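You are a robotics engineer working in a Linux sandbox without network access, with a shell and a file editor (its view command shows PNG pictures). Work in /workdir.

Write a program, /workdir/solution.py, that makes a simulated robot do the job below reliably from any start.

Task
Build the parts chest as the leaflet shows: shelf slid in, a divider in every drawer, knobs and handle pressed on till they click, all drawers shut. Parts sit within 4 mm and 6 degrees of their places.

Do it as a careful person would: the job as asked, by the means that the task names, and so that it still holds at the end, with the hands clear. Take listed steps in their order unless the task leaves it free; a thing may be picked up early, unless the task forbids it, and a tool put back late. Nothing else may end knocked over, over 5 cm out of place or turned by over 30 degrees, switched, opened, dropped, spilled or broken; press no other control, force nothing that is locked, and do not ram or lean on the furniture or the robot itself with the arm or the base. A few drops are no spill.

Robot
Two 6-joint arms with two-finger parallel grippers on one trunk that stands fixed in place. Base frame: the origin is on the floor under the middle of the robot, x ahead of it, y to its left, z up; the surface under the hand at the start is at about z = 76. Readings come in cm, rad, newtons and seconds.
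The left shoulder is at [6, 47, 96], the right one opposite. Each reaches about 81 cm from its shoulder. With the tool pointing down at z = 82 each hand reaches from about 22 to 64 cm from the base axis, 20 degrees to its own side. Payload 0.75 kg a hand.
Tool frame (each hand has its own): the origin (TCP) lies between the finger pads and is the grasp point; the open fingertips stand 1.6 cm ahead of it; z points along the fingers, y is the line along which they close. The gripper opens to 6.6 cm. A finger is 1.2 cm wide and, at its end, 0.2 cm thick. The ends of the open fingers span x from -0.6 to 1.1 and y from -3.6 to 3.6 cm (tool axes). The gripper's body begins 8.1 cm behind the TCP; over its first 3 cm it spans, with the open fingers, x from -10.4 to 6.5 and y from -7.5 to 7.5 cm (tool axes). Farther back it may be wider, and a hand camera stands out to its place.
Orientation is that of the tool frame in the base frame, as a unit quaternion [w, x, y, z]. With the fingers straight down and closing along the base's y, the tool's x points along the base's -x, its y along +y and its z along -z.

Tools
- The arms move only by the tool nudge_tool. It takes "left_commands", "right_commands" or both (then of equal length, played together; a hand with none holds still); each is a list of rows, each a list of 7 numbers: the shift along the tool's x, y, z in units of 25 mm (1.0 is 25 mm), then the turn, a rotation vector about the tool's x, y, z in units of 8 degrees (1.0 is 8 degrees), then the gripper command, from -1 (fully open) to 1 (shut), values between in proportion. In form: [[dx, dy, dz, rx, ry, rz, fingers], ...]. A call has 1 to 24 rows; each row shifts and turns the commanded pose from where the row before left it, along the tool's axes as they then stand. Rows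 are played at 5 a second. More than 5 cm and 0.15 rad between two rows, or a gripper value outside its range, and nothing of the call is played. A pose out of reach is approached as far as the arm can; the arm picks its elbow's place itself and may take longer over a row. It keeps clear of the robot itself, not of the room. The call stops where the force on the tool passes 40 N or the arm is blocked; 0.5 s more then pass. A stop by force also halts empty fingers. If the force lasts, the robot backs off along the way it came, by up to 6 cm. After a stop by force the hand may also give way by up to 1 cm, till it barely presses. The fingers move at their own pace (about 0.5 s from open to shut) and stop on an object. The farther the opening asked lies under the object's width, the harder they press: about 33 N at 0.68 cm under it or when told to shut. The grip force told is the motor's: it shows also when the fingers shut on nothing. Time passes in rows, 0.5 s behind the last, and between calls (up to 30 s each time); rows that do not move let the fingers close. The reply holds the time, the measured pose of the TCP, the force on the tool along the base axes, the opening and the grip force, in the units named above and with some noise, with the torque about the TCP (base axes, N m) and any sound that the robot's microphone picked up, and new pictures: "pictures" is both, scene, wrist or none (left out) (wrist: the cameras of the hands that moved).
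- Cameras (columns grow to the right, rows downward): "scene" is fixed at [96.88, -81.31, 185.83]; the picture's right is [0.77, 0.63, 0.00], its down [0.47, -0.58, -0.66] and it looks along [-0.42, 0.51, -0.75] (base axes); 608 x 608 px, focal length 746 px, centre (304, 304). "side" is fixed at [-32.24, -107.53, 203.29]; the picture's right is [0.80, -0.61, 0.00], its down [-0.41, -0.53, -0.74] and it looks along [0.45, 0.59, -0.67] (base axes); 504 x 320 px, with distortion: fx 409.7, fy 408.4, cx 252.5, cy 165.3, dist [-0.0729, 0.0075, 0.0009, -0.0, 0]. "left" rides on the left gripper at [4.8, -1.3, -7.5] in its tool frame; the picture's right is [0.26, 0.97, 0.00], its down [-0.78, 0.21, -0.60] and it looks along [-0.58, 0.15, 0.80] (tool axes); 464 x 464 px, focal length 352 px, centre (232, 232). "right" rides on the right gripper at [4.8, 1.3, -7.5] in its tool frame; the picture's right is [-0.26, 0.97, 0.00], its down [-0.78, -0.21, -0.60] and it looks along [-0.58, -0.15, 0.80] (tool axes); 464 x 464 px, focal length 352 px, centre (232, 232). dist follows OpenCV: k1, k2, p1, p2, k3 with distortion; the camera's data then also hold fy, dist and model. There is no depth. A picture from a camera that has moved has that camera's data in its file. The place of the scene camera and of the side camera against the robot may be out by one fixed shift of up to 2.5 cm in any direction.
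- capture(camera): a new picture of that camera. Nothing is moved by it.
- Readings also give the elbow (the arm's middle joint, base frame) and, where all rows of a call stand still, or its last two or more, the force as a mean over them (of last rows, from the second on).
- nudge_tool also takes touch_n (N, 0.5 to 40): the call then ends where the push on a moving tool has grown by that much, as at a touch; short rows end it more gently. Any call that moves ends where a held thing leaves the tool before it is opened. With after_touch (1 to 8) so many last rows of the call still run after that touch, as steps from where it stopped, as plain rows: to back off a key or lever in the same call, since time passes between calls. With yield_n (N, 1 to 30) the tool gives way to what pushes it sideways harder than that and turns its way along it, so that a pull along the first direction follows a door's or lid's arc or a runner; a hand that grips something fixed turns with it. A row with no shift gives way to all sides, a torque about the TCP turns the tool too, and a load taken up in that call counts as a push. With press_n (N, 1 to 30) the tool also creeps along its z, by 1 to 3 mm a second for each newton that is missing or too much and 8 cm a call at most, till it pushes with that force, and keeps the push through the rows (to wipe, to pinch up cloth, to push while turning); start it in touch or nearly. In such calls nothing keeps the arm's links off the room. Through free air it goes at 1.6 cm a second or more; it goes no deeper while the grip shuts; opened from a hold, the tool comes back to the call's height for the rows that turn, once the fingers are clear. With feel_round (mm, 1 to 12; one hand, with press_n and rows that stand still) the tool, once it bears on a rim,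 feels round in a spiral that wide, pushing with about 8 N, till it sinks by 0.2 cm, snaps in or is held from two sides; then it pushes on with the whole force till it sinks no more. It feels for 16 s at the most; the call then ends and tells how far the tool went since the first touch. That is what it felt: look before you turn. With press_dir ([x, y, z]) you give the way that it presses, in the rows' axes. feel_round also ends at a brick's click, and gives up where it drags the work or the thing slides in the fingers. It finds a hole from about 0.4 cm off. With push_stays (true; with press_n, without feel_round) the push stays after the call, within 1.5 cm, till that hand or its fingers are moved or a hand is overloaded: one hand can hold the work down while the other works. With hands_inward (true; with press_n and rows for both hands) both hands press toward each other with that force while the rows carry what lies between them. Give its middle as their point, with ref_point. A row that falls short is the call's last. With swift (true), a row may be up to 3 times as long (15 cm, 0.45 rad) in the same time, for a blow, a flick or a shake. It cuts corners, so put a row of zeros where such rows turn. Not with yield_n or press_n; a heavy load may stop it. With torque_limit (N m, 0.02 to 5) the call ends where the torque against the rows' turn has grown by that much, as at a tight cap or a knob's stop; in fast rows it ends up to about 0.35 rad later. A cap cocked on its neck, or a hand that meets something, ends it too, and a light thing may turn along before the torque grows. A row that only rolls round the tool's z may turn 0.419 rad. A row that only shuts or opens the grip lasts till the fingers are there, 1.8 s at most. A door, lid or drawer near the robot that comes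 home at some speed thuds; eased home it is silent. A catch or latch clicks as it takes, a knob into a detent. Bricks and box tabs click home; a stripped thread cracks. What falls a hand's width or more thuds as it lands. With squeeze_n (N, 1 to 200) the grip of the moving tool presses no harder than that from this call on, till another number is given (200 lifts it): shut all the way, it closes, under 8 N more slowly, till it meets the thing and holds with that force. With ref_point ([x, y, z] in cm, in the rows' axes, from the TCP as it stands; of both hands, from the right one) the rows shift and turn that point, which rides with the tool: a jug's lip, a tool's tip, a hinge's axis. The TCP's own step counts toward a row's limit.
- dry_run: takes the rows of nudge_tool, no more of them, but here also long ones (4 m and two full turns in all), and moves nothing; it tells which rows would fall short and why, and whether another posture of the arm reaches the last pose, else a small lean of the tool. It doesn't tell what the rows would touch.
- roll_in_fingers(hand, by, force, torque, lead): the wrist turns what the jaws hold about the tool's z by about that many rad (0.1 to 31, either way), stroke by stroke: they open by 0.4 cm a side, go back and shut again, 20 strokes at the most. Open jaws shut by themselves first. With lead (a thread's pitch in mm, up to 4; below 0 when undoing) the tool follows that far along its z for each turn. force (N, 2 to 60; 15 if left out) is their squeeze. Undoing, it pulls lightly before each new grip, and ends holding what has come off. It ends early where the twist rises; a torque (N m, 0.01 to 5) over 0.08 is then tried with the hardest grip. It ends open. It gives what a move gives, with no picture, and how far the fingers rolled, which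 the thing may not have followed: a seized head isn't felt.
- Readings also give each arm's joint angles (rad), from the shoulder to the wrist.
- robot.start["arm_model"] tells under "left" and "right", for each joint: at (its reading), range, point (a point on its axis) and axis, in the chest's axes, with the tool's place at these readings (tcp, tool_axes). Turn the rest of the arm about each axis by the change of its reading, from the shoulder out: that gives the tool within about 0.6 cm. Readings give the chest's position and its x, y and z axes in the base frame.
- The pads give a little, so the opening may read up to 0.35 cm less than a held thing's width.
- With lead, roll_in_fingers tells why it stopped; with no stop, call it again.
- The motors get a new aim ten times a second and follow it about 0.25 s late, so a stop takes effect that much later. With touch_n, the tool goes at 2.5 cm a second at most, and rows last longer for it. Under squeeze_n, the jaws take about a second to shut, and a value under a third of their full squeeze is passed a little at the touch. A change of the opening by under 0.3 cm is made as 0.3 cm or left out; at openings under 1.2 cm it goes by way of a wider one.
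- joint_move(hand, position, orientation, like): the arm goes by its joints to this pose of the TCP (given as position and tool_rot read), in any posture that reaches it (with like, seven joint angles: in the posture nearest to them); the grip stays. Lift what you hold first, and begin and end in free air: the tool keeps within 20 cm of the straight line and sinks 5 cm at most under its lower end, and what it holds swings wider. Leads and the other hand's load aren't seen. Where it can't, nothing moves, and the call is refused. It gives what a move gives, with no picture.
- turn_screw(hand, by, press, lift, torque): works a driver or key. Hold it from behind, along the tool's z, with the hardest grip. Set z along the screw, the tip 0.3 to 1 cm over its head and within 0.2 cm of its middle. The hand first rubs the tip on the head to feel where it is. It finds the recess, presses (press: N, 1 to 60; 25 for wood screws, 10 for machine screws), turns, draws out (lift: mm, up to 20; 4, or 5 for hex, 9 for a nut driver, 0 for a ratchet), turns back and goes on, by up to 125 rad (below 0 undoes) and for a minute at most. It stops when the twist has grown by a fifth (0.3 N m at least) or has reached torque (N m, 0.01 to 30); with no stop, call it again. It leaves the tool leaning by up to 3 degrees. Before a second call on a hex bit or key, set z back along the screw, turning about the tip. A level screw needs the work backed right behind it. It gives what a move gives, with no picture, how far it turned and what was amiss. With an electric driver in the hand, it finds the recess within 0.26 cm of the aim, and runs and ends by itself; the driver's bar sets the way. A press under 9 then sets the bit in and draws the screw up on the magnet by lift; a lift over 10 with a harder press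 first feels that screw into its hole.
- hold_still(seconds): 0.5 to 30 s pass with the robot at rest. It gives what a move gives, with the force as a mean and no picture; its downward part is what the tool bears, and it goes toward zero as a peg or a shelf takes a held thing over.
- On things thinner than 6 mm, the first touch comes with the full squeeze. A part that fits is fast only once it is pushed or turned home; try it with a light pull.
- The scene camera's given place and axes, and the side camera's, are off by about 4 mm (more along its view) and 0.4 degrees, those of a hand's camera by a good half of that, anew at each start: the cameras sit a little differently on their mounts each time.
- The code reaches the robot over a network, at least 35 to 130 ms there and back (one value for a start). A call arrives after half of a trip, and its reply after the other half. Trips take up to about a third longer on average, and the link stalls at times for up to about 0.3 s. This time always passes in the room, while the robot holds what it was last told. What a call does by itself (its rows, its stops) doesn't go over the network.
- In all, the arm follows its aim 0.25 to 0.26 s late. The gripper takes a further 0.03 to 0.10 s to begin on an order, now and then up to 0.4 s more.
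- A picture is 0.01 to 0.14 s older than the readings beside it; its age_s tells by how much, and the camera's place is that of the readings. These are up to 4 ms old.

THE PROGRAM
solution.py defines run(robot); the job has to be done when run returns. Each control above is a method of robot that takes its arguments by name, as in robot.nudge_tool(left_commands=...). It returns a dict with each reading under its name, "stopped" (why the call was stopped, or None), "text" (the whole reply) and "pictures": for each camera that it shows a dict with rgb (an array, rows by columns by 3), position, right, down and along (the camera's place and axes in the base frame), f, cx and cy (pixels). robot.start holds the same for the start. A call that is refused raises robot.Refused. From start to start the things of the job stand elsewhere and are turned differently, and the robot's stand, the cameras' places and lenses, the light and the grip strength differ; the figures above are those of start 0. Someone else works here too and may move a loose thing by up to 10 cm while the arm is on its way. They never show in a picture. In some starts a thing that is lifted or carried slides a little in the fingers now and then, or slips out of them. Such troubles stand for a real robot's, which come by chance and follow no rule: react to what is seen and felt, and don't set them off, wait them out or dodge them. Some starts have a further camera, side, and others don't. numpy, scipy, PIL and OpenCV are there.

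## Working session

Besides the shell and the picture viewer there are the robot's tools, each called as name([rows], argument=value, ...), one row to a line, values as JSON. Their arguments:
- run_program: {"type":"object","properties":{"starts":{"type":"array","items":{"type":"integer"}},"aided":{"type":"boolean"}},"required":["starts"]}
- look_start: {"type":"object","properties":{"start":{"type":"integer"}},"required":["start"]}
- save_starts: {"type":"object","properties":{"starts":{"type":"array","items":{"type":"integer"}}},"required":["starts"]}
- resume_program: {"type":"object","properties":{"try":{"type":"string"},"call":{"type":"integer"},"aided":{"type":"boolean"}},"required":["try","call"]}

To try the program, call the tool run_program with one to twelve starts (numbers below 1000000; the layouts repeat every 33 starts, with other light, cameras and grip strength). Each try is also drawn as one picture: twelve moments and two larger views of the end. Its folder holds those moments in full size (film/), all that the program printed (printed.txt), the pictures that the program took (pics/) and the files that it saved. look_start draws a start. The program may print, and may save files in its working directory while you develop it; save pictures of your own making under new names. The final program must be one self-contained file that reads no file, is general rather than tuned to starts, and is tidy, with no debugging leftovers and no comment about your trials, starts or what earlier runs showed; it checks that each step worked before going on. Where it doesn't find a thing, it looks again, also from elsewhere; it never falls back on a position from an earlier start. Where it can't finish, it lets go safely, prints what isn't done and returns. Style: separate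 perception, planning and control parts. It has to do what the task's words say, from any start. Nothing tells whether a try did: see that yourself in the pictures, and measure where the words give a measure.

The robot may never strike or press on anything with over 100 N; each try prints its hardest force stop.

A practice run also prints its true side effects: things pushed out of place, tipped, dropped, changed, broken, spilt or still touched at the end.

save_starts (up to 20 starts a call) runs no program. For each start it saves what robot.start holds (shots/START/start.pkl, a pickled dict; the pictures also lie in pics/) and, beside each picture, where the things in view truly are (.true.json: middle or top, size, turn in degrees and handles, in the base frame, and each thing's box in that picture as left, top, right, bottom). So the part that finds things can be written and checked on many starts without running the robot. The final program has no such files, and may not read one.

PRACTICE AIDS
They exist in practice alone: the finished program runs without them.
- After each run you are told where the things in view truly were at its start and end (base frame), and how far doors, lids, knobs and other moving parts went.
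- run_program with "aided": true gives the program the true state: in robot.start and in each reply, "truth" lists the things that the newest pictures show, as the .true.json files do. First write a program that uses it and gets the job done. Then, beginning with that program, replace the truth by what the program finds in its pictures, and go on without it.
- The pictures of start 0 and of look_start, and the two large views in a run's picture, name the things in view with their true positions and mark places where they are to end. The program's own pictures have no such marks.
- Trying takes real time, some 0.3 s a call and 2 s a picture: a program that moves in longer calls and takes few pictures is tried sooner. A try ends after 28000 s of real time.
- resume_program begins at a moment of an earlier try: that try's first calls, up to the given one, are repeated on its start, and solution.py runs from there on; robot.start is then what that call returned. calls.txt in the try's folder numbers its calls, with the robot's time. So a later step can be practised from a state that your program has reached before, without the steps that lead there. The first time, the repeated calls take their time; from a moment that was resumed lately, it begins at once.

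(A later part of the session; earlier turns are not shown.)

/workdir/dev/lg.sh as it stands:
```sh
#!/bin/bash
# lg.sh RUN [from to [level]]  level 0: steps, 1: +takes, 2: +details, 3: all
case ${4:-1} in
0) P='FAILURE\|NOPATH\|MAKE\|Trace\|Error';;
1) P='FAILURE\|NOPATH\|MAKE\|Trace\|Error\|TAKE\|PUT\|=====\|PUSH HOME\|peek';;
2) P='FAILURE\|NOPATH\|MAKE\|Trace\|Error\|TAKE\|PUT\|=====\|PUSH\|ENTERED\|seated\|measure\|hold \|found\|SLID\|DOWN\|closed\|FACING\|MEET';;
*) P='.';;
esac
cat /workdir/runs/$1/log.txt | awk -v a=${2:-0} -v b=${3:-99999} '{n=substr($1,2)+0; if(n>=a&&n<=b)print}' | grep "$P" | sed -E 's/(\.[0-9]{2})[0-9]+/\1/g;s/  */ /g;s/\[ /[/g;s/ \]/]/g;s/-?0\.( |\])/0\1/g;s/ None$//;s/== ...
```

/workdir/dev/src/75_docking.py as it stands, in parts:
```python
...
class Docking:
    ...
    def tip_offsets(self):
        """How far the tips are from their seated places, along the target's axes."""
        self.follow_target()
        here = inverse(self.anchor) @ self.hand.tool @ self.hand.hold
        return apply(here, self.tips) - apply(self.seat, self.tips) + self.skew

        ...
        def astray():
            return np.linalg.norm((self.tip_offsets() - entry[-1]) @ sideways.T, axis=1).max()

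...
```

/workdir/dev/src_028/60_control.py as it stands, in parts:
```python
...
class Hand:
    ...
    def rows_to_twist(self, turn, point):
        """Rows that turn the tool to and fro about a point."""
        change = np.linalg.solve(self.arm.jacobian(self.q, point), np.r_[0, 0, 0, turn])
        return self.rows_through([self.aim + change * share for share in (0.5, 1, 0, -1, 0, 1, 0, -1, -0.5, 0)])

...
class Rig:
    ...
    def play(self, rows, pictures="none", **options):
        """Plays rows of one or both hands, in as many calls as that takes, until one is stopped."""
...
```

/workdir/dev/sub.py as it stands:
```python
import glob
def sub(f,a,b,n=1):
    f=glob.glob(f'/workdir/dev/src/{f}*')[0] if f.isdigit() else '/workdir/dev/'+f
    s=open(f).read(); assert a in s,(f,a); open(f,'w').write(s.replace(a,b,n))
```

```bash
cd /workdir/dev; cat src/25*; W=170 ./lg.sh 028_start163 0 420 3 | grep -n -i -E "shelf|ENTERED|WATCH|FAIL|SLID" | head -70
```

```text
# ---------------------------------------------------------------------------
# The parts' shapes. A part's x runs from its front to its back, its z upward.
# ---------------------------------------------------------------------------


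class Shape:
    """Solid boxes, and the edges that show in pictures, cut into short pieces.

    An edge is (start, end, radius); one with a radius is the axis of a rod whose outline shows.
    A lump is a cloud of points on a round body whose outline shows.
    Boxes that stand for rods hide only what lies behind their cores, which are smaller by the inset.
    The emphasis tells how much a change of lightness, of warmth and of greenness counts as an edge.
    """

    def __init__(self, name, boxes, edges, piece=1.0, opaque=True, lumps=(), inset=0.0, emphasis=(1, 1, 1)):
        self.name, self.opaque, self.lumps, self.inset, self.emphasis = name, opaque, list(lumps), inset, emphasis
        bounds = np.sort(np.array(boxes, float).reshape(-1, 3, 2), axis=2)
        self.centres, self.halves = bounds.mean(2), np.diff(bounds, axis=2)[..., 0] / 2
        self.low, self.high = bounds[..., 0].min(0, initial=0), bounds[..., 1].max(0, initial=0)
        self.middle = (self.low + self.high) / 2
        pieces = []
        for start, end, radius in edges:
            start, end = np.array(start, float), np.array(end, float)
            count = max(1, round(np.linalg.norm(end - start) / piece))
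            pieces += [np.r_[start + (end - start) * (index + 0.5) / count, (end - start) / count, side]
                       for index in range(count) for side in {radius, -radius}]
        pieces = np.reshape(pieces, (-1, 7))
        self.points, self.spans, self.radii = pieces[:, :3], pieces[:, 3:6], pieces[:, 6]

    def underside(self):
        """Points on the bottom and round the top of the box that holds the shape."""
        xs, ys = (np.linspace(low, high, int((high - low) / 1.6) + 2) for low, high in zip(self.low, self.high[:2]))
        return np.array([(x, y, self.low[2]) for x in xs for y in ys]
                        + [(x, y, self.high[2]) for x in xs[[0, -1]] for y in ys[[0, -1]]])

    def resting(self, attitude):
        """Its frame over the origin when it touches the ground in some attitude, and the block that it then fills."""
        half = np.abs(attitude) @ (self.high - self.middle)
        return pose(half * Z - attitude @ self.middle, attitude), block(self.name, *half * (1, 1, 2))

    def joined(self, other, offset, marked=True):
        """This shape with another set square into it, whose edges count only if it is marked."""
        whole = copy.copy(self)
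        if other.opaque:
            whole.centres = np.vstack([self.centres, other.centres + offset])
            whole.halves = np.vstack([self.halves, other.halves])
        if marked:
            whole.points = np.vstack([self.points, other.points + offset])
            whole.spans, whole.radii = np.vstack([self.spans, other.spans]), np.r_[self.radii, other.radii]
            whole.lumps = self.lumps + [lump + offset for lump in other.lumps]
        return whole


def strokes(*points, radius=0.0):
    return [(start, end, radius) for start, end in zip(points, points[1:])]


def loop(*points):
    return strokes(*points, points[0])


def level_loop(x0, x1, half_width, z):
    return loop((x0, -half_width, z), (x1, -half_width, z), (x1, half_width, z), (x0, half_width, z))


def circle(centre, radius, u, v, count=10):
    reach = radius * (1 + 3.3 / count ** 2)
    return loop(*[centre + reach * (math.cos(angle) * u + math.sin(angle) * v)
                  for angle in np.arange(count) * 2 * math.pi / count])


def lathed(*profile):
    return np.array([(x, radius * math.cos(angle), radius * math.sin(angle))
                     for x, radius in profile for angle in np.arange(0, 360, 15) * DEG])


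def both_sides(edges):
    flip = np.array([1, -1, 1])
    return edges + [(start * flip, end * flip, radius) for start, end, radius in edges]


def block_edges(half_depth, half_width, height):
    return (level_loop(-half_depth, half_depth, half_width, height)
            + level_loop(-half_depth, half_depth, half_width, 0)
            + both_sides([((x, half_width, 0), (x, half_width, height), 0.0)
                          for x in (-half_depth, half_depth)]))


def paired(x0, x1, y0, y1, z0, z1):
    return [(x0, x1, y0, y1, z0, z1), (x0, x1, -y0, -y1, z0, z1)]


def block(name, half_depth, half_width, height):
    return Shape(name, [(-half_depth, half_depth, -half_width, half_width, 0, height)],
                 block_edges(half_depth, half_width, height))


CASE_FRONT, CASE_FLOOR, CASE_LEDGE, CASE_TOP, SOCKET_TOP = -4.45, 1.35, 5.48, 9.85, 10.7
BAY_PITCH, SOCKET_Y = 5.58, 4.0
SHELF_PLATE, RIB_Y, RIB_TOP = 0.12, 2.79, 1.5
SILL_EDGES = ([edge for z in (1.23, CASE_FLOOR) for edge in strokes((-4.45, -8.35, z), (-4.45, 8.35, z))]
              + both_sides([((-4.33, y, CASE_FLOOR), (-4.33, y, 2.73), 0.0) for y in (2.73, 2.85)]))
CASE = Shape(
    "case",
    [(-4.45, 4.45, -8.5, 8.5, 0, CASE_FLOOR), (-4.45, 4.45, -8.5, 8.5, 9.72, CASE_TOP),
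     (4.3, 4.45, -8.5, 8.5, 0, CASE_TOP), *paired(-4.45, 4.45, 8.35, 8.5, 0, CASE_TOP),
     *paired(-0.55, 0.55, 3.45, 4.55, CASE_TOP, SOCKET_TOP)],
    block_edges(4.45, 8.5, CASE_TOP) + SILL_EDGES + strokes((-4.45, -8.35, 9.72), (-4.45, 8.35, 9.72))
    + both_sides(circle((0, SOCKET_Y, SOCKET_TOP), 0.7, X, Y, 8) + circle((0, SOCKET_Y, SOCKET_TOP), 0.35, X, Y, 6)
                 + strokes((0, SOCKET_Y, 10.0), (0, SOCKET_Y, 10.65), radius=0.7)),
    piece=1.4)

SHELF = Shape(
    "shelf",
    [(-4.2, 4.2, -8.2, 8.2, 0, SHELF_PLATE), *paired(-4.2, 4.2, 2.72, 2.84, 0, RIB_TOP)],
    both_sides(strokes((-4.2, 0, SHELF_PLATE), (-4.2, 7.95, SHELF_PLATE), (-3.6, 8.2, SHELF_PLATE),
                       (3.6, 8.2, SHELF_PLATE), (4.2, 7.95, SHELF_PLATE), (4.2, 0, SHELF_PLATE))
               + strokes((-4.2, 2.72, SHELF_PLATE), (-4.2, 2.72, RIB_TOP), (4.2, 2.72, RIB_TOP),
                         (4.2, 2.72, SHELF_PLATE))
               + strokes((-4.2, 0, 0), (-4.2, 7.95, 0)) + strokes((4.2, 0, 0), (4.2, 7.95, 0))
               + strokes((-4.2, 2.84, SHELF_PLATE), (-4.2, 2.84, RIB_TOP), (4.2, 2.84, RIB_TOP),
                         (4.2, 2.84, SHELF_PLATE))),
    piece=1.3)

DRAWER_END, DRAWER_SIDE, DRAWER_TOP, DRAWER_WALL = 4.16, 2.52, 3.6, 0.12
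GROOVE = np.array([0.3, 0.0, DRAWER_WALL])
HOLE = np.array([-DRAWER_END, 0.0, 1.8])
DRAWER = Shape(
    "drawer",
    [(-4.16, 4.16, -2.52, 2.52, 0, 0.12), (-4.16, -4.04, -2.6, 2.6, 0, 3.6), (4.04, 4.16, -2.52, 2.52, 0, 3.6),
     *paired(-4.16, 4.16, 2.4, 2.52, 0, 3.6)],
    [edge for x, y in ((-DRAWER_END, 2.6), (DRAWER_END, DRAWER_SIDE))
     for edge in loop((x, -y, 0), (x, y, 0), (x, y, DRAWER_TOP), (x, -y, DRAWER_TOP))]
    + both_sides([((-4.04, DRAWER_SIDE, z), (DRAWER_END, DRAWER_SIDE, z), 0.0) for z in (0, DRAWER_TOP)])
    + level_loop(-4.04, 4.04, 2.4, DRAWER_TOP) + circle(HOLE, 0.38, Y, Z, 8))

# A dropped drawer may come to rest aslant on something, on an end or on a side
SLANTS = [DRAWER.resting(rotation(sign * tilt * DEG * axis))[0]
          for sign in (1, -1) for axis, tilt in ((Y, 9), (Y, 19), (X, 14), (X, 28))]
TUMBLES = [DRAWER.resting(rotation(sign * 90 * DEG * axis)) for sign in (1, -1) for axis in (X, Y)]

DIVIDER_TOP = 3.2
DIVIDER = Shape(
    "divider",
    [(-0.08, 0.08, -2.35, 2.35, 0, DIVIDER_TOP)],
    [edge for x in (-0.08, 0.08) for edge in loop((x, -2.35, 0), (x, 2.35, 0), (x, 2.35, 3.2), (x, -2.35, 3.2))],
    piece=0.8)

KNOB_RADIUS, KNOB_LENGTH, PIN_LENGTH = 0.8, 1.6, 0.8
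KNOB = Shape(
    "knob", [(-KNOB_LENGTH, 0, -0.8, 0.8, -0.8, 0.8), (0, PIN_LENGTH, -0.3, 0.3, -0.3, 0.3)], [], opaque=False,
    lumps=[lathed((-1.6, 0.66), (-1.53, 0.76), (-1.4, 0.81), (-1.0, 0.82), (-0.55, 0.81), (0, 0.68)),
           lathed((0, 0.31), (0.3, 0.31), (0.6, 0.31), (0.8, 0.18))])

WIRE_RADIUS, BAR_Z, HANDLE_PIN = 0.46, 2.55, 0.7
HANDLE = Shape(
    "handle",
    [(-0.46, 0.46, -3.8, 3.8, 2.1, 3.0), *paired(-0.5, 0.5, 3.5, 4.5, 0, 2.2),
     *paired(-0.28, 0.28, 3.72, 4.28, -HANDLE_PIN, 0)],
    both_sides(strokes((0, 0, BAR_Z), (0, 2.8, BAR_Z), (0, 3.4, 2.39), (0, 3.84, 1.95), (0, 4, 1.35), (0, 4, 0.4),
                       radius=WIRE_RADIUS)),
    piece=0.5, inset=0.13, emphasis=(0.5, 2, 1.3),
    lumps=[lathed(*profile)[:, ::-1] + Y * y for y in (-SOCKET_Y, SOCKET_Y)
           for profile in ([(0, 0.6), (0.2, 0.6), (0.3, 0.5)], [(0, 0.28), (-0.3, 0.28), (-0.56, 0.28), (-0.72, 0.17)])])
HANDLE_LYING, HANDLE_STANDING = pose((BAR_Z, 0, 0.62), rot_y(-93.5 * DEG)), pose(Z * HANDLE_PIN)

CASE_MARKS = Shape(
    "floor and ribs", [],
    SILL_EDGES + both_sides(strokes((-4.3, RIB_Y, 2.73), (3.0, RIB_Y, 2.73))
                            + strokes((-4.3, 8.35, CASE_FLOOR), (3.0, 8.35, CASE_FLOOR))), opaque=False)
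DRAWER_MARKS = Shape(
    "hole and groove", [],
    circle(HOLE, 0.38, Y, Z, 10)
    + both_sides([((x, y, 0.6), (x, y, 3.2), 0.0) for x, y in ((0.44, 2.05), (0.72, 2.05), (0.72, 2.4))]),
    opaque=False)

RACK = block("rack", 3.2, 10.1, 1.6)
SLOTS = [pose((0, y, 0.8), rot_z(math.pi / 2)) for y in 3.2 * np.arange(-2.5, 3)]
LONG_STRIP = block("long strip", 2.0, 11.75, 1.2)
SHORT_STRIP = block("short strip", 2.0, 5.5, 1.2)
REST = Shape("rest", [*paired(-4.0, 4.0, 4.3, 5.8, 0, 1.6), (-1.2, 1.2, -4.3, 4.3, 0, 0.8)],
             both_sides(loop((-4, 4.3, 1.6), (4, 4.3, 1.6), (4, 5.8, 1.6), (-4, 5.8, 1.6))))
LEAFLET_LEAN = 22 * DEG
LEAFLET = Shape("leaflet", [(0, 8, -21, 21, -1, 30.6)],
                loop((0, -21, 0.4), (0, 21, 0.4), (0, 21, 30.6), (0, -21, 30.6)), piece=2.5, opaque=False)


@functools.lru_cache
def hand_shape(opening):
    """A hand as it hides things from the other hand's camera."""
    depths = np.array([1.6, 0.6, -0.6, -2.0, -3.6, -7.7])
    low, high, inner, outer = (np.interp(-depths, -FINGER[:, 0], column) for column in FINGER.T[1:])
    fingers = [box for k in range(1, len(depths)) for box in paired(
        low[k] - 0.1, high[k] + 0.1, opening / 2 + inner[k - 1], opening / 2 + outer[k] + 0.1, depths[k], depths[k - 1])]
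    return Shape("hand", fingers + [(-3.9, 2.3, -7.7, 7.7, -10.4, -7.6), (2, 6.7, -3, 3, -10, -7.2),
                                    (-12, -3, -3.2, 3.2, -14.3, -9.5), (-4.1, 3, -3.2, 3.2, -23, -10)], [])
19:20 found shelf [59.88 -24.18 77.61 1.43 1.85]
29:22 = fitting a shelf cpu10 w75
40:43 TAKE shelf right [-2.7 -2.79 0.48] 0 25 0 [59.88 -24.18 77.61 1.43 1.85]
41:45 measure shelf [59.88 -24.21 77.71 1.15 0.33] [0 -0.03 0.1 -0.33 1.53 -0.28] 0.93 48
42:48 measure shelf [59.85 -24.23 77.75 1.21 0.33] [-0.03 -0.01 0.04 0.03 -0.01 0.06] 0.91 48
45:53 hold shelf [-0.22 0.22 0.27 0.63 -0.53 0.84] 0.86 22 1
46:59 WATCH [-17.31 18.71 13.29]
47:61 sighting shelf left [0.06 0.3 -0.22 -0.62 0.13 0.31] 0.86 27
49:61 sighting shelf right [-0.02 -0.01 0.01 -0.05 -0.14 -0.13] 0.86 22
52:61 SIGHT shelf lead [-10.29 0.47 0.25] rot [-0.68 0.11 -0.43] ERR [-0.33 0.5 0.23]
54:66 sighting shelf left [-0.04 0.06 -0.1 0.37 -0.51 0.3] 0.95 30
56:66 sighting shelf right [0 0 0.01 0 -0.07 0] 0.83 23
59:66 SIGHT shelf lead [-9.46 0.03 0.38] rot [0.49 -0.21 0] ERR [-0.36 0.53 0.15]
61:74 sighting shelf left [-0.06 0.03 0.11 0.37 -0.45 0.49] 0.93 37
63:74 sighting shelf right [0.01 0 -0.01 0.27 0.16 -0.06] 0.83 23
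66:74 SIGHT shelf lead [-8.34 0.39 0.23] rot [0.55 -0.08 -0.96] ERR [-0.33 0.56 0.2]
67:74 ENTERED 0.36 of 0.9 [0.39 -0.17]
68:76 sighting shelf left [-0.03 0.04 -0.05 -0.2 0.17 0.13] 0.86 31
70:76 sighting shelf right [-0.02 0 0.01 -0.14 -0.01 0.09] 0.85 22
73:76 SIGHT shelf lead [-9.99 0.25 -0.22] rot [-0.36 0.37 -0.04] ERR [-0.35 0.52 0.18]
75:84 sighting shelf left [0 0.03 -0.01 0.04 -0.95 0.43] 0.84 35
77:84 sighting shelf right [0 0 0 -0.01 0.04 0.01] 0.83 23
80:84 SIGHT shelf lead [-9.37 -0.02 0.56] rot [-0.17 -0.87 -0.07] ERR [-0.26 0.55 0.18]
82:92 sighting shelf left [-0.06 0.01 0.02 -0.15 -0.33 0.23] 0.87 38
84:92 sighting shelf right [-0.03 0 0.01 0.07 0.31 0.03] 0.83 23
87:92 SIGHT shelf lead [-8.4 0.19 0.1] rot [-0.3 0.1 -3.51] ERR [-0.26 0.65 0.09]
88:92 ENTERED 0.3 of 0.9 [0.19 -0.3]
89:94 sighting shelf left [0 0.05 -0.02 0.11 -0.29 0.35] 0.84 34
91:94 sighting shelf right [0 0 -0.03 0.07 0.36 0.08] 0.83 23
94:94 SIGHT shelf lead [-9.98 0.14 -0.13] rot [-0.13 -0.01 0.22] ERR [-0.32 0.6 0.15]
96:102 sighting shelf left [-0.04 0.04 0.03 0.09 -0.06 0.29] 0.91 33
98:102 sighting shelf right [-0.02 0 -0.01 0.08 0.37 0.08] 0.83 23
101:102 SIGHT shelf lead [-9.44 -0.02 0.49] rot [0.05 -0.25 -0.01] ERR [-0.39 0.63 0.15]
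103:107 sighting shelf left [0.03 0.01 0 -0.15 -0.23 0.09] 0.89 35
105:107 sighting shelf right [-0.02 -0.01 -0.01 0.05 0.45 -0.18] 0.83 23
108:107 SIGHT shelf lead [-8.33 0.25 0.46] rot [0.31 -0.01 -4.21] ERR [-0.24 0.62 0.14]
109:107 ENTERED 0.37 of 0.9 [0.25 0.06]
110:109 sighting shelf left [0.02 0.03 -0.04 0.11 0.03 0.15] 0.88 33
112:109 sighting shelf right [-0.01 0.01 -0.04 0.05 0.54 0.23] 0.83 23
115:109 SIGHT shelf lead [-9.81 0.36 0.3] rot [0.26 -0.11 0] ERR [-0.26 0.64 0.07]
117:116 sighting shelf left [-0.01 0.06 0.06 0.17 -0.03 0.37] 0.89 34
119:116 sighting shelf right [-0.02 0 -0.01 0.03 0.42 0.01] 0.83 23
122:116 SIGHT shelf lead [-9.54 0.29 0.51] rot [-0.01 -0.08 0.32] ERR [-0.23 0.75 0.09]
124:124 sighting shelf left [0.01 -0.03 0.19 -0.94 2.84 -0.62] 0.97 34
126:124 sighting shelf right [-0.02 0 -0.01 0.06 0.36 0.05] 0.83 23
129:124 SIGHT shelf lead [-8.37 0.57 0.34] rot [0.38 1.66 -1.33] ERR [-0.28 0.72 0.24]
130:124 ENTERED 0.33 of 0.9 [0.57 -0.06]
131:126 sighting shelf left [0.05 0.03 -0.09 -0.1 -1.6 -0.05] 0.88 38
133:126 sighting shelf right [0.03 -0.01 0.01 0 -0.52 -0.12] 0.86 22
136:126 SIGHT shelf lead [-9.77 0.49 0.11] rot [-0.61 -0.72 -0.42] ERR [-0.31 0.68 0.13]
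138:133 sighting shelf left [-0.04 0 0.12 -0.33 1.24 -0.02] 0.96 34
140:133 sighting shelf right [-0.01 0 0 -0.05 0.14 0.06] 0.83 23
143:133 SIGHT shelf lead [-9.42 -0.21 0.51] rot [0.19 0.44 -0.3] ERR [-0.28 0.66 0.23]
145:140 sighting shelf left [-0.01 0.01 0.06 -0.24 0.85 -0.44] 0.99 35
147:140 sighting shelf right [0.01 0 0.04 0.02 -0.56 -0.11] 0.86 22
150:140 SIGHT shelf lead [-8.49 0.1 0.41] rot [0.04 0.71 -2.88] ERR [-0.23 0.74 0.25]
151:140 ENTERED 0.21 of 0.9 [0.1 0.01]
152:142 sighting shelf left [0.04 0.01 -0.15 -0.22 -1.75 -0.19] 0.95 34
154:142 sighting shelf right [0.02 0 0.01 -0.02 -0.63 0.06] 0.86 22
157:142 SIGHT shelf lead [-9.82 -0.15 0.14] rot [-0.29 -0.97 -0.81] ERR [-0.17 0.64 0.15]
159:150 sighting shelf left [-0.05 0.04 0.03 0.89 0.3 0.24] 0.97 34
161:150 sighting shelf right [0 0 -0.01 -0.01 0.1 0.01] 0.83 23
164:150 SIGHT shelf lead [-9.61 -0.01 0.6] rot [0.47 0.22 0.45] ERR [-0.24 0.68 0.2]
166:153 sighting shelf left [0.12 -0.13 0 -0.25 0.26 -0.5] 0.98 58
168:153 sighting shelf right [-0.01 0 0.01 -0.05 -0.09 0.05] 0.86 22
171:153 SIGHT shelf lead [-8.04 0.48 0.56] rot [0.25 0.37 -2.11] ERR [-0.06 0.77 0.17]
172:153 ENTERED 0.66 of 0.9 [0.48 0.16]
173:155 sighting shelf left [-0.07 -0.01 0.06 -0.59 1.45 -0.34] 1.0 33
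175:155 sighting shelf right [-0.19 0.14 0.26 0.9 -0.69 0.77] 0.9 21
178:155 SIGHT shelf lead [-9.76 0.63 0.29] rot [0.03 0.7 -0.5] ERR [-0.08 0.78 0.22]
```

```bash
cd /workdir/dev; cat > ed.py <<'E'
from sub import sub
sub('70', """                self.rig.play({hands[0]: hands[0].rows_to_twist(twist * way, point)})
""", """                self.rig.play({hand: [] for hand in hands} | {hands[0]: hands[0].rows_to_twist(twist * way, point)})
""")
sub('75', "DITHER = [(0, 0), (0, 0), (0, 0), (1, 0), (-1, 0), (0, 1), (0, -1)]", "DITHER = [(0, 0), (0, 0), (0, 0), (1, 0), (-1, 0), (0, 1), (0, -1), (2, 0), (-2, 0)]")
sub('75', """        def astray():
            return np.linalg.norm((self.tip_offsets() - entry[-1]) @ sideways.T, axis=1).max()
""", """        def astray():
            return np.linalg.norm((self.tip_offsets() - entry[-1] - (line - door) / 2) @ sideways.T, axis=1).max()
""")
E
python3 ed.py; cat t_chk.py | head -60; ls; python3 --version
```

```text
from t_plan import *
N={'case':CASE,'shelf':SHELF,'steel drawer':DRAWER,'knob':KNOB,'handle':HANDLE}
def truth_of(n):
    T={}
    for f in glob.glob(f'/workdir/shots/{n}/pics/*.true.json')+glob.glob(f'/workdir/shots/{n}/*.true.json'):
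        J=json.load(open(f))
        for t in (J['things'] if isinstance(J,dict) else J): T[t['name'],tuple(t.get('centre',t.get('top',())))]=t
    return list(T.values())
if __name__=='__main__':
  for d in dirs(range(33)):
    n=int(d.split('start')[-1])%33; w,_=world_of(d); out=[]; nk=nh=0
    for t in truth_of(n):
        for k,s in N.items():
            if k in t['name'] and 'strip' not in t['name'] and 'rest' not in t['name'] and 'centre' in t:
                e=min([np.linalg.norm((apply(x.frame,s.middle)-t['centre'])[:2]) for x in w.all(s)],default=99); nk+=s is KNOB; nh+=s is HANDLE
                if e>1.9: out.append((k,t['centre'],round(e,1)))
    cnt=[len(w.all(s)) for s in N.values()]
    if out or cnt!=[1,1,6,6,1]: print(n,cnt,nk,nh,out)
ba.py
base0.py
build.py
cal004.pkl
cal31.pkl
crop.py
devtail.py
dv.py
e1.py
e10.py
e11.py
e2.py
e3.py
e4.py
e5.py
e6.py
e7.py
e8.py
e9.py
ed.py
fit1.py
fit2.py
fv.py
fv2.py
holds.pkl
kin0.py
kn.py
kn2.py
kv.py
lay.py
lg.sh
lib.py
mont.py
plot.py
pv.py
show.py
show.sh
sim.py
simall.sh
simv.py
src
src_023
src_024
src_025
src_027
src_028
sub.py
sv.py
t.py
t1.py
t_arr.py
t_aud.py
t_cal.py
t_cal2.py
t_cal3.py
t_calls.py
t_case.py
t_chk.py
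t_clut.py
t_crop.py
t_dbg.py
t_drop.py
t_edge.py
t_entry.py
t_face.py
t_find.py
t_h.py
t_h2.py
t_hd.py
t_hf.py
t_hm.py
t_hold.py
t_hold2.py
t_hold3.py
t_hold4.py
t_hr.py
t_hs.py
t_hw.py
t_k.py
t_k2.py
t_meet.py
t_mouth.py
t_plan.py
t_plate.py
t_press.py
t_redo.py
t_right.py
t_rows.py
t_seat.py
t_take.py
t_top.py
t_w.py
t_when.py
t_wide.py
t_worlds.py
t_x.py
top.py
Python 3.13.15
```

```bash
cd /workdir/dev; cat src/45* src/47*
```

```text
# ---------------------------------------------------------------------------
# Perception: finding things by their colour in charts of the bench
# ---------------------------------------------------------------------------

WHOLE_BENCH = np.array([(30.0, -76.0), (86.0, 68.0)])


class Chart:
    """Several views laid over each other on a level grid; columns run along x and rows along y."""

    def __init__(self, views, area=WHOLE_BENCH, cell=0.35):
        self.views, self.corner, self.cell = views, np.array(area[0], float), cell
        self.size = tuple(int(count) for count in (area[1] - self.corner) / cell)
        self.places = self.corner + cell * np.stack(np.meshgrid(*map(np.arange, self.size)), -1)

    def cell_at(self, frame):
        return tuple(np.round((frame[:2, 3] - self.corner) / self.cell).astype(int)[::-1])

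    def share(self, stuff, height, prior=0.0):
        """How far the views agree that each cell at a height shows a stuff, and the weight of those views."""
        total, weight = np.zeros((2, *self.size[::-1]), np.float32)
        for view in self.views:
            homography = view.level_homography(self.corner, self.cell, TABLE_Z + height)
            columns, rows = (np.arange(count, dtype=np.float32) for count in self.size)
            depth = (homography[2, 0] * columns + homography[2, 2]).astype(np.float32) \
                + (homography[2, 1] * rows).astype(np.float32)[:, None]
            usable = view.clear if stuff == "green" else view.clear & (view.stuffs["green"] < 128)
            layers = warp(cv2.merge([view.stuffs[stuff] * usable, usable * 255]), homography, self.size)
            sharpness = np.where(depth > 1, 30 / np.maximum(depth, 18), 0) ** 3 / 255
            total += sharpness * layers[..., 0]
            weight += sharpness * layers[..., 1]
        return (total + 0.15 * prior) / (weight + 0.15), weight

    def covered(self, outline):
        cells = np.round((np.asarray(outline)[:, :2] - self.corner) / self.cell * 16).astype(np.int32)
        return cv2.fillConvexPoly(np.zeros(self.size[::-1], np.uint8), cv2.convexHull(cells), 1, shift=4) > 0

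    def stencil(self, rectangles, yaw, radius):
        image = np.zeros((2 * radius + 1,) * 2, np.uint8)
        for x0, x1, y0, y1 in rectangles:
            corners = np.array([(x0, y0), (x1, y0), (x1, y1), (x0, y1)]) @ rot_z(yaw)[:2, :2].T
            cv2.fillConvexPoly(image, np.round((corners / self.cell + radius) * 16).astype(np.int32), 255, shift=4)
        return image.astype(np.float32)

    def matches(self, share, inside, around, yaws, apart, most, least=0.3):
        """The best poses and scores of a pattern that has the stuff inside and none around it."""
        radius = int(np.max(np.hypot(*np.abs(np.array(around)).reshape(-1, 2, 2).max(2).T)) / self.cell) + 2
        best, turned = np.full(share.shape, -1, np.float32), np.zeros(share.shape)
        for yaw in yaws:
            core = self.stencil(inside, yaw, radius)
            rim = np.maximum(self.stencil(around, yaw, radius) - cv2.dilate(core, None), 0)
            score = cv2.filter2D(share, -1, core / core.sum() - rim / rim.sum(), borderType=cv2.BORDER_CONSTANT)
            turned[score > best] = yaw
            best = np.maximum(best, score)
        found = []
        while len(found) < most and best.max() > least:
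            cell = np.unravel_index(best.argmax(), best.shape)
            found.append((flat_pose(*self.places[cell], turned[cell]), float(best[cell])))
            best[np.linalg.norm(self.places - self.places[cell], axis=2) < apart] = -1
        return found

    def slabs(self, share, shape, most, least=0.3, rim=1.2, step=7.5):
        """Poses and scores of patches with a shape's outline."""
        x, y = shape.high[:2] - self.cell / 2
        return self.matches(share, [(-x, x, -y, y)], [(-x - rim, x + rim, -y - rim, y + rim)],
                            np.arange(-90, 90, step) * DEG, 1.8 * min(x, y), most, least)


def around(frame, reach):
    return frame[:2, 3] + np.array([[-reach], [reach]])


def nearest_views(views, frame, count):
    """The views that show a place, the closest first."""
    showing = [view for view in views if view.shows(frame[:3, 3] + Z)]
    return sorted(showing, key=lambda view: np.linalg.norm(view.camera[:3, 3] - frame[:3, 3]))[:count]


def footprint(shape, frame, margin=0.0):
    bounds = zip(shape.low - margin, shape.high + margin)
    return apply(frame, list(itertools.product(*bounds)))[:, :2]


def facing_evidence(thing, frame, views, others):
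    """By how many pieces of edge the pictures bear out the marks of the front better than at the other end."""
    marks, chance = (CASE_MARKS, 0.68) if thing.shape is CASE else (DRAWER_MARKS, 0.4)
    for part in thing.parts(DIVIDER) + thing.parts(KNOB):
        marks = marks.joined(part.shape, part.frame[:3, 3])

    def evidence(candidate):
        support, count = edge_support(marks, candidate, views, thing.placed(candidate) + others)
        return (support - chance) * count
    return evidence(frame) - evidence(turned(frame))


def best_fits(fits, least, most=1, middle=0 * Z, apart=1.3):
    """The frames of the best supported fits whose middles lie apart."""
    frames = []
    for frame, support, count in sorted(fits, key=lambda fit: 2 / (fit[2] + 1) - fit[1]):
        if support > least and count >= 12 and all(distance(frame @ pose(middle), other @ pose(middle)) > apart for other in frames):
            frames.append(frame)
    return frames[:most]


def aim_knob(views, middle):
    """The fit of a knob that lies on its side near a place: the red body, and the way its steel pin points."""
    chart = Chart(views, around(pose(middle), 2.6), 0.1)
    red, steel = (chart.share(stuff, middle[2] - TABLE_Z)[0] for stuff in ("red", "steel"))
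    centre = middle[:2]
    for reach in (1.6, 1.2):
        weights = red ** 4 * (np.linalg.norm(chart.places - centre, axis=2) < reach) + 1e-9
        centre = np.tensordot(weights, chart.places, 2) / weights.sum()
    offsets = chart.places - centre
    pin = steel ** 2 * (np.abs(np.linalg.norm(offsets, axis=2) - 1.3) < 0.3)
    bearings = np.arctan2(offsets[..., 1], offsets[..., 0])
    yaws = np.arange(0, 360, 6) * DEG
    scores = np.array([np.sum(pin * np.exp(12 * np.cos(bearings - yaw) - 12)) for yaw in yaws])
    peaks = np.flatnonzero((scores >= np.roll(scores, 1)) & (scores >= np.roll(scores, -1)))
    fits = [fit_edges(KNOB, flat_pose(*centre, yaws[peak], middle[2]) @ pose(X * KNOB_LENGTH / 2),
                      views[:3], level_ways(0.12, 7 * DEG), count=160)
            for peak in sorted(peaks, key=lambda index: -scores[index])[:3]]
    return max(fits, key=lambda fit: fit[1])


def refit_knob(fit, frame, views, ways, others=()):
    """A poor fit of a knob, or a clearly better one in which it has turned or rolled from its frame."""
    middle = frame @ pose(-X * KNOB_LENGTH / 2)
    starts = [turned(middle, yaw * DEG) @ pose(X * KNOB_LENGTH / 2) for yaw in range(30, 360, 30)]
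    starts.append(aim_knob(views, middle[:3, 3])[0])
    best = max((fit_edges(KNOB, start, views, ways, others, count=160) for start in starts), key=lambda other: other[1])
    return best if best[1] > fit[1] + 0.06 else fit


class Finder:
    """Searches views of the bench for things, leaving out the places of those that are known."""

    def __init__(self, views, world):
        self.views, self.world, self.chart = views, world, Chart(views)
        self.workspace = self.chart.places[..., 0] < 75

    @property
    def known(self):
        return self.world.placed()

    def find(self, shape, most):
        searches = {LEAFLET: self.leaflet, CASE: self.case, DRAWER: self.drawers, SHELF: self.shelf, REST: self.rest,
                    HANDLE: self.handle, KNOB: self.knobs, DIVIDER: self.dividers}
        return searches[shape](most) if shape in searches else self.plank(shape)

    def share(self, stuff, height, without=(), margin=0.8, prior=0.0):
        """A stuff's share in the chart, blank under the leaflet and under known things of some shapes."""
        share = self.chart.share(stuff, height, prior)[0]
        for shape, frame in self.known:
            if shape is LEAFLET:
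                share[self.chart.covered(apply(frame, [(x, y, 0) for x in (1, 40) for y in (-24, 24)]))] = 0
            elif shape in without:
                share[self.chart.covered(footprint(shape, frame, margin))] = 0
        return share

    def blockers(self, frame):
        return [entry for entry in self.known if entry[0] in (CASE, DRAWER) and distance(entry[1], frame) > 1.5]

    def fit(self, shape, frame, ways, count=4, rounds=(1.0, 0.25)):
        views = nearest_views(self.views, frame @ pose(shape.middle), count)
        return fit_edges(shape, frame, views, ways, self.blockers(frame), rounds)

    def faced(self, thing, frame, habit):
        """The frame, turned round if its front shows at the other end; habit favours the way the thing faced."""
        views = self.views if thing.shape is CASE else nearest_views(self.views, frame, 4)
        evidence = facing_evidence(thing, frame, views, self.blockers(frame))
        return frame if evidence + habit * frame[:3, 0] @ thing.frame[:3, 0] > 0 else turned(frame)

    def leaflet(self, most):
        share = 1 - self.share("bench", 0.3, prior=0.3) ** 0.5
        found = self.chart.matches(share, [(0, 7, -20.5, 20.5)], [(-4, 7, -25, 25)], np.arange(-30, 31, 3) * DEG, 30, most)
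        return [fit_edges(LEAFLET, flat @ pose(axes=rot_y(LEAFLET_LEAN)), self.views, level_ways(0.7, 1.5 * DEG))[0]
                for flat, _ in found]

    def case(self, most):
        found = self.chart.slabs(self.share("green", CASE_TOP, prior=0.6) ** 3, CASE, most)
        return best_fits([self.fit(CASE, flat, level_ways(0.5, 3 * DEG), 8) for flat, _ in found], 0.45)

    def drawers(self, most):
        """Only if too few show upright are other attitudes tried."""
        def patches(outline):
            share = self.share("steel", outline.high[2], (CASE, DRAWER, SHELF, RACK), 0.3) ** 1.5
            return [flat for flat, _ in self.chart.slabs(share * self.workspace, outline, most + 4, rim=0.9)]

        level, flats = level_ways(0.3, 4 * DEG), patches(DRAWER)
        fits = [self.fit(DRAWER, flat, level) for flat in flats]
        if len(best_fits(fits, 0.85, most)) < most:
            ways = level + tilting_ways(0.15, 4 * DEG)
            others = [self.fit(DRAWER, flat @ slant, ways, rounds=(1.0, 0.5, 0.2))
                      for flat, fit in zip(flats, fits) if 0.35 < fit[1] < 0.85 for slant in SLANTS]
            others += [self.fit(DRAWER, flat @ frame, level, rounds=(1.5, 0.6, 0.2))
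                       for frame, outline in TUMBLES for flat in patches(outline)[:most + 1]]
            log("drawers", [(desc(f), round(s, 2), c) for f, s, c in sorted(fits + others, key=lambda fit: -fit[1])[:4]])
            fits += [(frame, support - 0.05, count) for frame, support, count in others]
        return best_fits(fits, 0.66, most, DRAWER.middle, 3.3)

    def shelf(self, most):
        """The shelf may lie on the bench, on its rest or aslant with one edge on each."""
        ways = level_ways(0.4, 3 * DEG) + tilting_ways(0.3, 4 * DEG)
        starts = [pose(Z * 0.2), pose(Z * 1.6)] + [pose(Z * height, rotation(sign * tilt * DEG * axis)) for sign in (1, -1)
                                                  for height, tilt, axis in ((0.9, 11, Y), (1.5, 20, Y), (1.0, 7, X))]
        return best_fits([self.fit(SHELF, flat @ start, ways, rounds=(1.0, 0.5, 0.2)) for start in starts for flat, _ in
                          self.chart.slabs(self.share("steel", 1.2, (CASE, DRAWER, RACK)), SHELF, most)], 0.55)

    def handle(self, most):
        """The handle lies on its side or stands on its pins."""
        fits, bar = [], (-0.2, 0.2, -3.2, 3.2)
        for stance, bars in ((HANDLE_LYING, [bar, (0.5, 2.6, 3.8, 4.2), (0.5, 2.6, -4.2, -3.8)]), (HANDLE_STANDING, [bar])):
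            share = np.sqrt(self.share("steel", apply(stance, Z * BAR_Z)[2], (CASE, DRAWER, SHELF, RACK), 0.5))
            wide = cv2.morphologyEx(share, cv2.MORPH_OPEN, np.ones((int(2.2 / self.chart.cell),) * 2))
            share[self.chart.places[..., 0] < self.world.edge] = 0
            found = self.chart.matches(np.maximum(share - wide, 0), bars, [(-1.5, bars[-1][1] + 1.5, -5.4, 5.4)],
                                       np.arange(0, 360, 7.5) * DEG, 3, 3, 0.3)
            fits += [self.fit(HANDLE, flat @ stance, level_ways(0.25, 4 * DEG), 6) for flat, _ in found]
        log("handles", [(desc(f), round(s, 2), c) for f, s, c in fits if s > 0.6])
        return best_fits([fit for fit in fits if apply(fit[0], Z * BAR_Z)[0] > self.world.edge + 1], 0.68, most)

    def knobs(self, most):
        """A knob lies on the bench or on one of the strips."""
        raised = np.any([np.zeros(self.chart.size[::-1], bool)] + [
            self.chart.covered(footprint(*entry)) for entry in self.known if entry[0] in (LONG_STRIP, SHORT_STRIP)], 0)
        heights = KNOB_RADIUS + raised * LONG_STRIP.high[2]
        share = sum(self.share("red", height, (KNOB,), 0.2) * (heights == height) for height in np.unique(heights))
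        found = self.chart.matches(share, [(-0.5, 0.5, -0.5, 0.5)], [(-2.2, 2.2, -2.2, 2.2)], [0.0], 1.6, most, 0.4)
        return [aim_knob(nearest_views(self.views, flat, 4), flat[:3, 3] + Z * heights[self.chart.cell_at(flat)])[0]
                for flat, _ in found]

    def dividers(self, most):
        """The dividers stand in the slots of the rack."""
        taken = [frame for shape, frame in self.known if shape is DIVIDER]
        slots = [rack @ slot for shape, rack in self.known if shape is RACK for slot in SLOTS]
        return best_fits([self.fit(DIVIDER, slot, level_ways(0.1, 1 * DEG)) for slot in slots
                          if all(distance(slot, frame) > 1.6 for frame in taken)], 0.5, most)

    def woodwork(self):
        share = np.sqrt(self.share("wood", 1.3, (LONG_STRIP, RACK, SHORT_STRIP), 1.2, prior=0.1))
        return share * (self.chart.places[..., 1] < 30)

    def plank(self, shape):
        share = self.woodwork()
        if shape is RACK:
            share = cv2.morphologyEx(share, cv2.MORPH_CLOSE, np.ones((4, 4)))
        return [self.fit(shape, flat, level_ways(0.3, 2 * DEG))[0] for flat, _ in self.chart.slabs(share, shape, 1, step=4)]

    def rest(self, most):
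        """If the rest does not show, it is under the shelf that lies raised."""
        rails = [(-3.8, 3.8, 4.4, 5.7), (-3.8, 3.8, -5.7, -4.4), (-1, 1, -4.4, 4.4)]
        found = self.chart.matches(self.woodwork(), rails, [(-5, 5, -7, 7)], np.arange(-90, 90, 5) * DEG, 9, most, 0.25)
        hidden = [along_bench(flat_pose(0, 0, 0), shelf.frame) for shelf in self.world.all(SHELF)
                  if shelf.frame[2, 3] > TABLE_Z + 0.6]
        return [flat for flat, _ in found] or hidden

    def bench_edge(self):
        """The x at which the bench begins."""
        profile = np.percentile(self.chart.share("bench", 0, prior=0.5)[0], 70, axis=0)
        xs = self.chart.places[0, :, 0]
        return float(np.max(xs[(profile < 0.8) & (xs < 44)], initial=xs[0])) + self.chart.cell

    def clutter(self):
        """Places of whatever else stands on the bench; its height is not known. In a glare the bench has no colour."""
        chart = self.chart
        share, weight = chart.share("bench", 1.0, prior=0.5)
        foreign = (share + chart.share("glare", 0.0)[0] < 0.3) & (weight > 0.2) & (chart.places[..., 0] > self.world.edge + 8)
        for shape, frame in self.known:
            foreign &= ~chart.covered(footprint(shape, frame, 3.5))
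            if shape is LEAFLET:
                foreign &= ~chart.covered(apply(frame, [(x, y, 0) for x in (1, 40) for y in (-24, 24)]))
        _, labels, sizes, _ = cv2.connectedComponentsWithStats(foreign.astype(np.uint8))
        return chart.places[foreign & (sizes[labels, cv2.CC_STAT_AREA] * chart.cell ** 2 > 25)]

    def blind_spots(self):
        """Places beside the case that it hides from all the views."""
        chart = self.chart
        blind = chart.share("red", KNOB_RADIUS)[1] < 0.25
        return np.vstack([np.zeros((0, 2))] + [
            chart.places[blind & chart.covered(footprint(CASE, frame, 9)) & ~chart.covered(footprint(CASE, frame, 1.2))]
            for shape, frame in self.known if shape is CASE])
# ---------------------------------------------------------------------------
# Perception: keeping stock of what stands where
# ---------------------------------------------------------------------------

STOCK = {LEAFLET: 1, CASE: 1, LONG_STRIP: 1, RACK: 1, SHORT_STRIP: 1,
         DIVIDER: 6, DRAWER: 6, SHELF: 1, REST: 1, KNOB: 6, HANDLE: 1}
PARTS = (CASE, SHELF, DIVIDER, KNOB, DRAWER, HANDLE)
UPRIGHT = math.cos(3 * DEG)


class Thing:
    """A loose thing or a part of one. The frames of its fitted parts are told in its own.

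    A shelf is shaken if its case has been carried since it was first home.
    """

    def __init__(self, shape):
        self.shape, self.frame, self.fitted = shape, np.eye(4), []
        self.seat, self.home, self.shaken, self.setbacks = None, False, False, 0

    def placed(self, frame=None):
        frame = self.frame if frame is None else frame
        return [(self.shape, frame)] + [entry for part in self.fitted for entry in part.placed(frame @ part.frame)]

    @property
    def look(self):
        """The shape that it shows. Drawers have too much play in their bays to serve as marks of the case."""
        whole = self.shape
        for part in self.fitted:
            whole = whole.joined(part.look, part.frame[:3, 3], part.home and part.shape not in (DRAWER, HANDLE))
        return whole

    def parts(self, shape):
        return [part for part in self.fitted if part.shape is shape]

    @property
    def askew(self):
        return self.shape is DRAWER and bool(self.frame[2, 2] < UPRIGHT)

    @property
    def radius(self):
        return float(np.linalg.norm(self.shape.high[:2]))

    @property
    def underside(self):
        return np.vstack([apply(seat, shape.underside) for shape, seat in self.placed(np.eye(4))
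                          if shape is self.shape or shape is KNOB])


class World:
    """The things on the bench and in the hands, and those that have gone from their last known places.

    Shunned are the frames to which no path has been found in the present step.
    """

    def __init__(self):
        self.things, self.lost, self.shunned = [], [], []
        self.edge, self.clutter, self.blind = None, np.zeros((0, 2)), np.zeros((0, 2))

    def all(self, shape):
        return [thing for thing in self.things if thing.shape is shape]

    def placed(self, *without):
        return [entry for thing in self.things if thing not in without for entry in thing.placed()]

    def lacking(self, shape):
        entries = self.placed() + [entry for thing in self.lost for entry in thing.placed()[1:]]
        return STOCK[shape] - sum(entry[0] is shape for entry in entries)

    def lose(self, thing):
        if thing in self.things:
            self.things.remove(thing)
            self.lost.append(thing)

    def regain(self, thing):
        self.lost.remove(thing)
        self.things.append(thing)

    def nearest_lost(self, shape, frame):
        """The distance to the nearest lost thing of a shape, and that thing."""
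        return min(((distance(thing.frame, frame), thing) for thing in self.lost if thing.shape is shape),
                   key=lambda entry: entry[0], default=(math.inf, None))

    def fit(self, part, target, seat, short=0 * Z):
        self.things.remove(part)
        part.seat, part.frame = seat, shifted(seat, short)
        part.home, part.shaken = not np.any(short), False
        target.fitted.append(part)

    def unfit(self, part, target):
        target.fitted.remove(part)
        part.frame = target.frame @ part.frame
        self.lost.append(part)


def confirm_things(world, finder, held):
    """Sharpens the poses of the things that the views bear out, and loses those that they deny."""
    for thing in [thing for thing in world.things if thing not in held]:
        frame, support, count = finder.fit(thing.look, thing.frame, level_ways(0.2, 2 * DEG))
        if thing.shape is KNOB and 0.55 < support < 0.85:
            frame, support, count = refit_knob((frame, support, count), frame, nearest_views(finder.views, frame, 3),
                                               level_ways(0.15, 7 * DEG), finder.blockers(frame))
        log("confirm", thing.shape.name, dd(thing.frame, frame), round(support, 2), count)
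        if count >= 12 and support < (0.7 if thing.shape is DRAWER else 0.55):
            world.lose(thing)
        elif count >= 12:
            thing.frame = finder.faced(thing, frame, 6) if thing.shape in (CASE, DRAWER) and not thing.parts(SHELF) else frame


def search_things(world, finder, shape):
    """Finds those that are lacking of a shape; each is taken for the lost one that was nearest."""
    frames = finder.find(shape, world.lacking(shape))
    for frame in sorted(frames, key=lambda found: world.nearest_lost(shape, found)[0]):
        known = world.nearest_lost(shape, frame)[1]
        thing = known or Thing(shape)
        if shape in (CASE, DRAWER):
            frame = finder.faced(thing, frame, 100 if thing.parts(SHELF) else 6 if known or shape is DRAWER else 0)
        log("found", shape.name, desc(frame), known and dd(known.frame, frame))
        thing.frame = frame
        for divider in thing.parts(DIVIDER):
            divider.home &= frame[2, 2] > 0.7
        if known:
            world.lost.remove(known)
        world.things.append(thing)


def take_stock(world, views, held=()):
    finder = Finder(views, world)
    world.edge = world.edge or finder.bench_edge()
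    confirm_things(world, finder, held)
    for shape in STOCK:
        if world.lacking(shape) > 0:
            search_things(world, finder, shape)
        for thing in [thing for thing in world.lost if thing.shape is shape and shape not in PARTS]:
            world.regain(thing)
    if not held:
        world.clutter = finder.clutter()
        world.blind = finder.blind_spots() if any(map(world.lacking, PARTS)) else np.zeros((0, 2))
```

```bash
cd /workdir/dev; cat t_plan.py | head -50; cat t_worlds.py | head -30; cat t_hf.py | head -40; cat simall.sh
```

```text
from lib import *
import lib
def world_of(d,redo=False):
    f=d+'/world.pkl'
    if redo or not os.path.exists(f):
        D,arms,V=load_run(d); w=World(); take_stock(w,V['tour'][:24])
        pickle.dump(([(s.name,T) for s,T in w.placed()],w.edge,w.clutter,{k:a.calibration for k,a in arms.items()},w.blind),open(f,'wb'))
    T,e,c,cal,b=pickle.load(open(f,'rb'))
    arms={k:Arm(k,start_of(int(d.split('start')[-1]))) for k in SIDES}
    for k in arms: arms[k].set_calibration(cal[k])
    w=World(); w.edge,w.clutter=e,c
    for n,F in T: w.things.append(Thing(SHAPES[n])); w.things[-1].frame=F
    if any(map(w.lacking,PARTS)): w.blind=b
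    return w,arms
def rimg(w,k=.62):
    R=Relief(w)
    im=cv2.applyColorMap(np.clip(np.sqrt(R.heights)*60,0,255).astype(np.uint8),cv2.COLORMAP_JET); im[:,:int((w.edge-26)/.2)]=0
    for sh,F in w.placed():
        if sh in (DRAWER,CASE): cv2.circle(im,tuple(int(c) for c in R.cells(apply(F,(-4.3,0,0)))),3,(255,255,255),-1)
    return cv2.resize(np.ascontiguousarray(im.transpose(1,0,2)[::-1,::-1][20:-30,60:-50]),None,fx=k,fy=k,interpolation=cv2.INTER_AREA)
def dirs(ns):
    have={int(d.split('start')[-1])%33:d for d in sorted(glob.glob('/workdir/runs/0*_start*'),reverse=True) if os.path.exists(d+'/world.pkl')}
    return [have[n] for n in ns if n in have]
from t_chk import *
for d in dirs(eval('np.r_['+sys.argv[1]+']')):
    t0=time.time(); w,arms=world_of(d,True); n=int(d.split('start')[-1])%33; V=load_run(d)[2]['tour']
    sup=lambda s:'%.2f'%min([edge_support(s,t.frame,nearest_views(V,t.frame,4),[p for p in w.placed(t) if p[0] in (CASE,DRAWER)])[0] for t in w.all(s)],default=0)
    T=[t for t in truth_of(n) if 'case' in t['name']][0]; ok=abs(wrap((T['yaw']+90)*DEG-yaw_of(w.all(CASE)[0].frame)))<1
    print(n,{s.name:len(w.all(s)) for s,k in STOCK.items() if len(w.all(s))!=k and s is not REST} or '','' if ok else 'FACING',*map(sup,(DIVIDER,DRAWER,SHELF,KNOB,HANDLE)),'tilt%d'%desc(w.all(SHELF)[0].frame)[4] if w.all(SHELF) else '','K'*sum(t.frame[2,3]>77.5 for t in w.all(KNOB)),'D?'*sum(t.frame[0,0]<.6 for t in w.all(DRAWER)),end=' ;; ' if n%2==0 else '\n',flush=True)
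from t_chk import *
def cands(chart,others):
    share = np.sqrt(chart.share("steel", 0.6)[0])
    share = np.maximum(share - cv2.morphologyEx(share, cv2.MORPH_OPEN, np.ones((int(2.2 / chart.cell),) * 2)), 0)
    bars = [(-0.2, 0.2, -3.2, 3.2), (0.5, 2.6, 3.8, 4.2), (0.5, 2.6, -4.2, -3.8)]
    out=[]
    for flat, score in chart.matches(share, bars, [(-1.5, 4.2, -5.4, 5.4)], np.arange(0, 360, 7.5) * DEG, 3, 5, 0.1):
        frame = flat @ HANDLE_LYING; vs=nearest_views(chart.views, frame, 6)
        frame, support, count = fit_edges(HANDLE, frame, vs, level_ways(0.25, 4 * DEG), others)
        out.append((score,support,frame))
    return out
for d in dirs(eval('np.r_['+sys.argv[1]+']')):
    n=int(d.split('start')[-1])%33; w,_=world_of(d); V=load_run(d)[2]['tour']; c=Chart(V)
    for s,F in w.placed():
        if s in (CASE,SHELF,DRAWER): c.open&=~c.covered(footprint(s,F,.8))
        if s is LEAFLET: c.open&=~c.covered(apply(F,[(x,y,0) for x in (-1,40) for y in (-24,24)]))
    H=w.all(HANDLE)[0].frame if n!=15 else pose((50,-13,76))
    o=cands(c,[p for p in w.placed() if p[0] in (CASE,DRAWER)]); tr=[x for x in o if distance(x[2],H)<(1 if n!=15 else 4)]; fa=[x for x in o if not any(x is y for y in tr)]
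    print(n,'T',*['%.2f/%.2f'%x[:2] for x in tr[:1]],'F','%.2f/%.2f'%max(fa,key=lambda x:x[1]*(.5+x[0]))[:2] if fa else '',end=' ;; ' if n%3!=2 else '\n',flush=True)
#!/bin/bash
# simall.sh RANGE1 RANGE2
timeout 1500 python3 sim.py ${1:-0:16} a > /tmp/s0 2>&1 &
timeout 1500 python3 sim.py ${2:-16:33} b > /tmp/s1 2>&1; wait
cat /tmp/s0 /tmp/s1 | sed "s/no way to bring the/NB/g;s/ where it is needed//g;s/>make_room//g;s/'//g" | cut -c1-210
```

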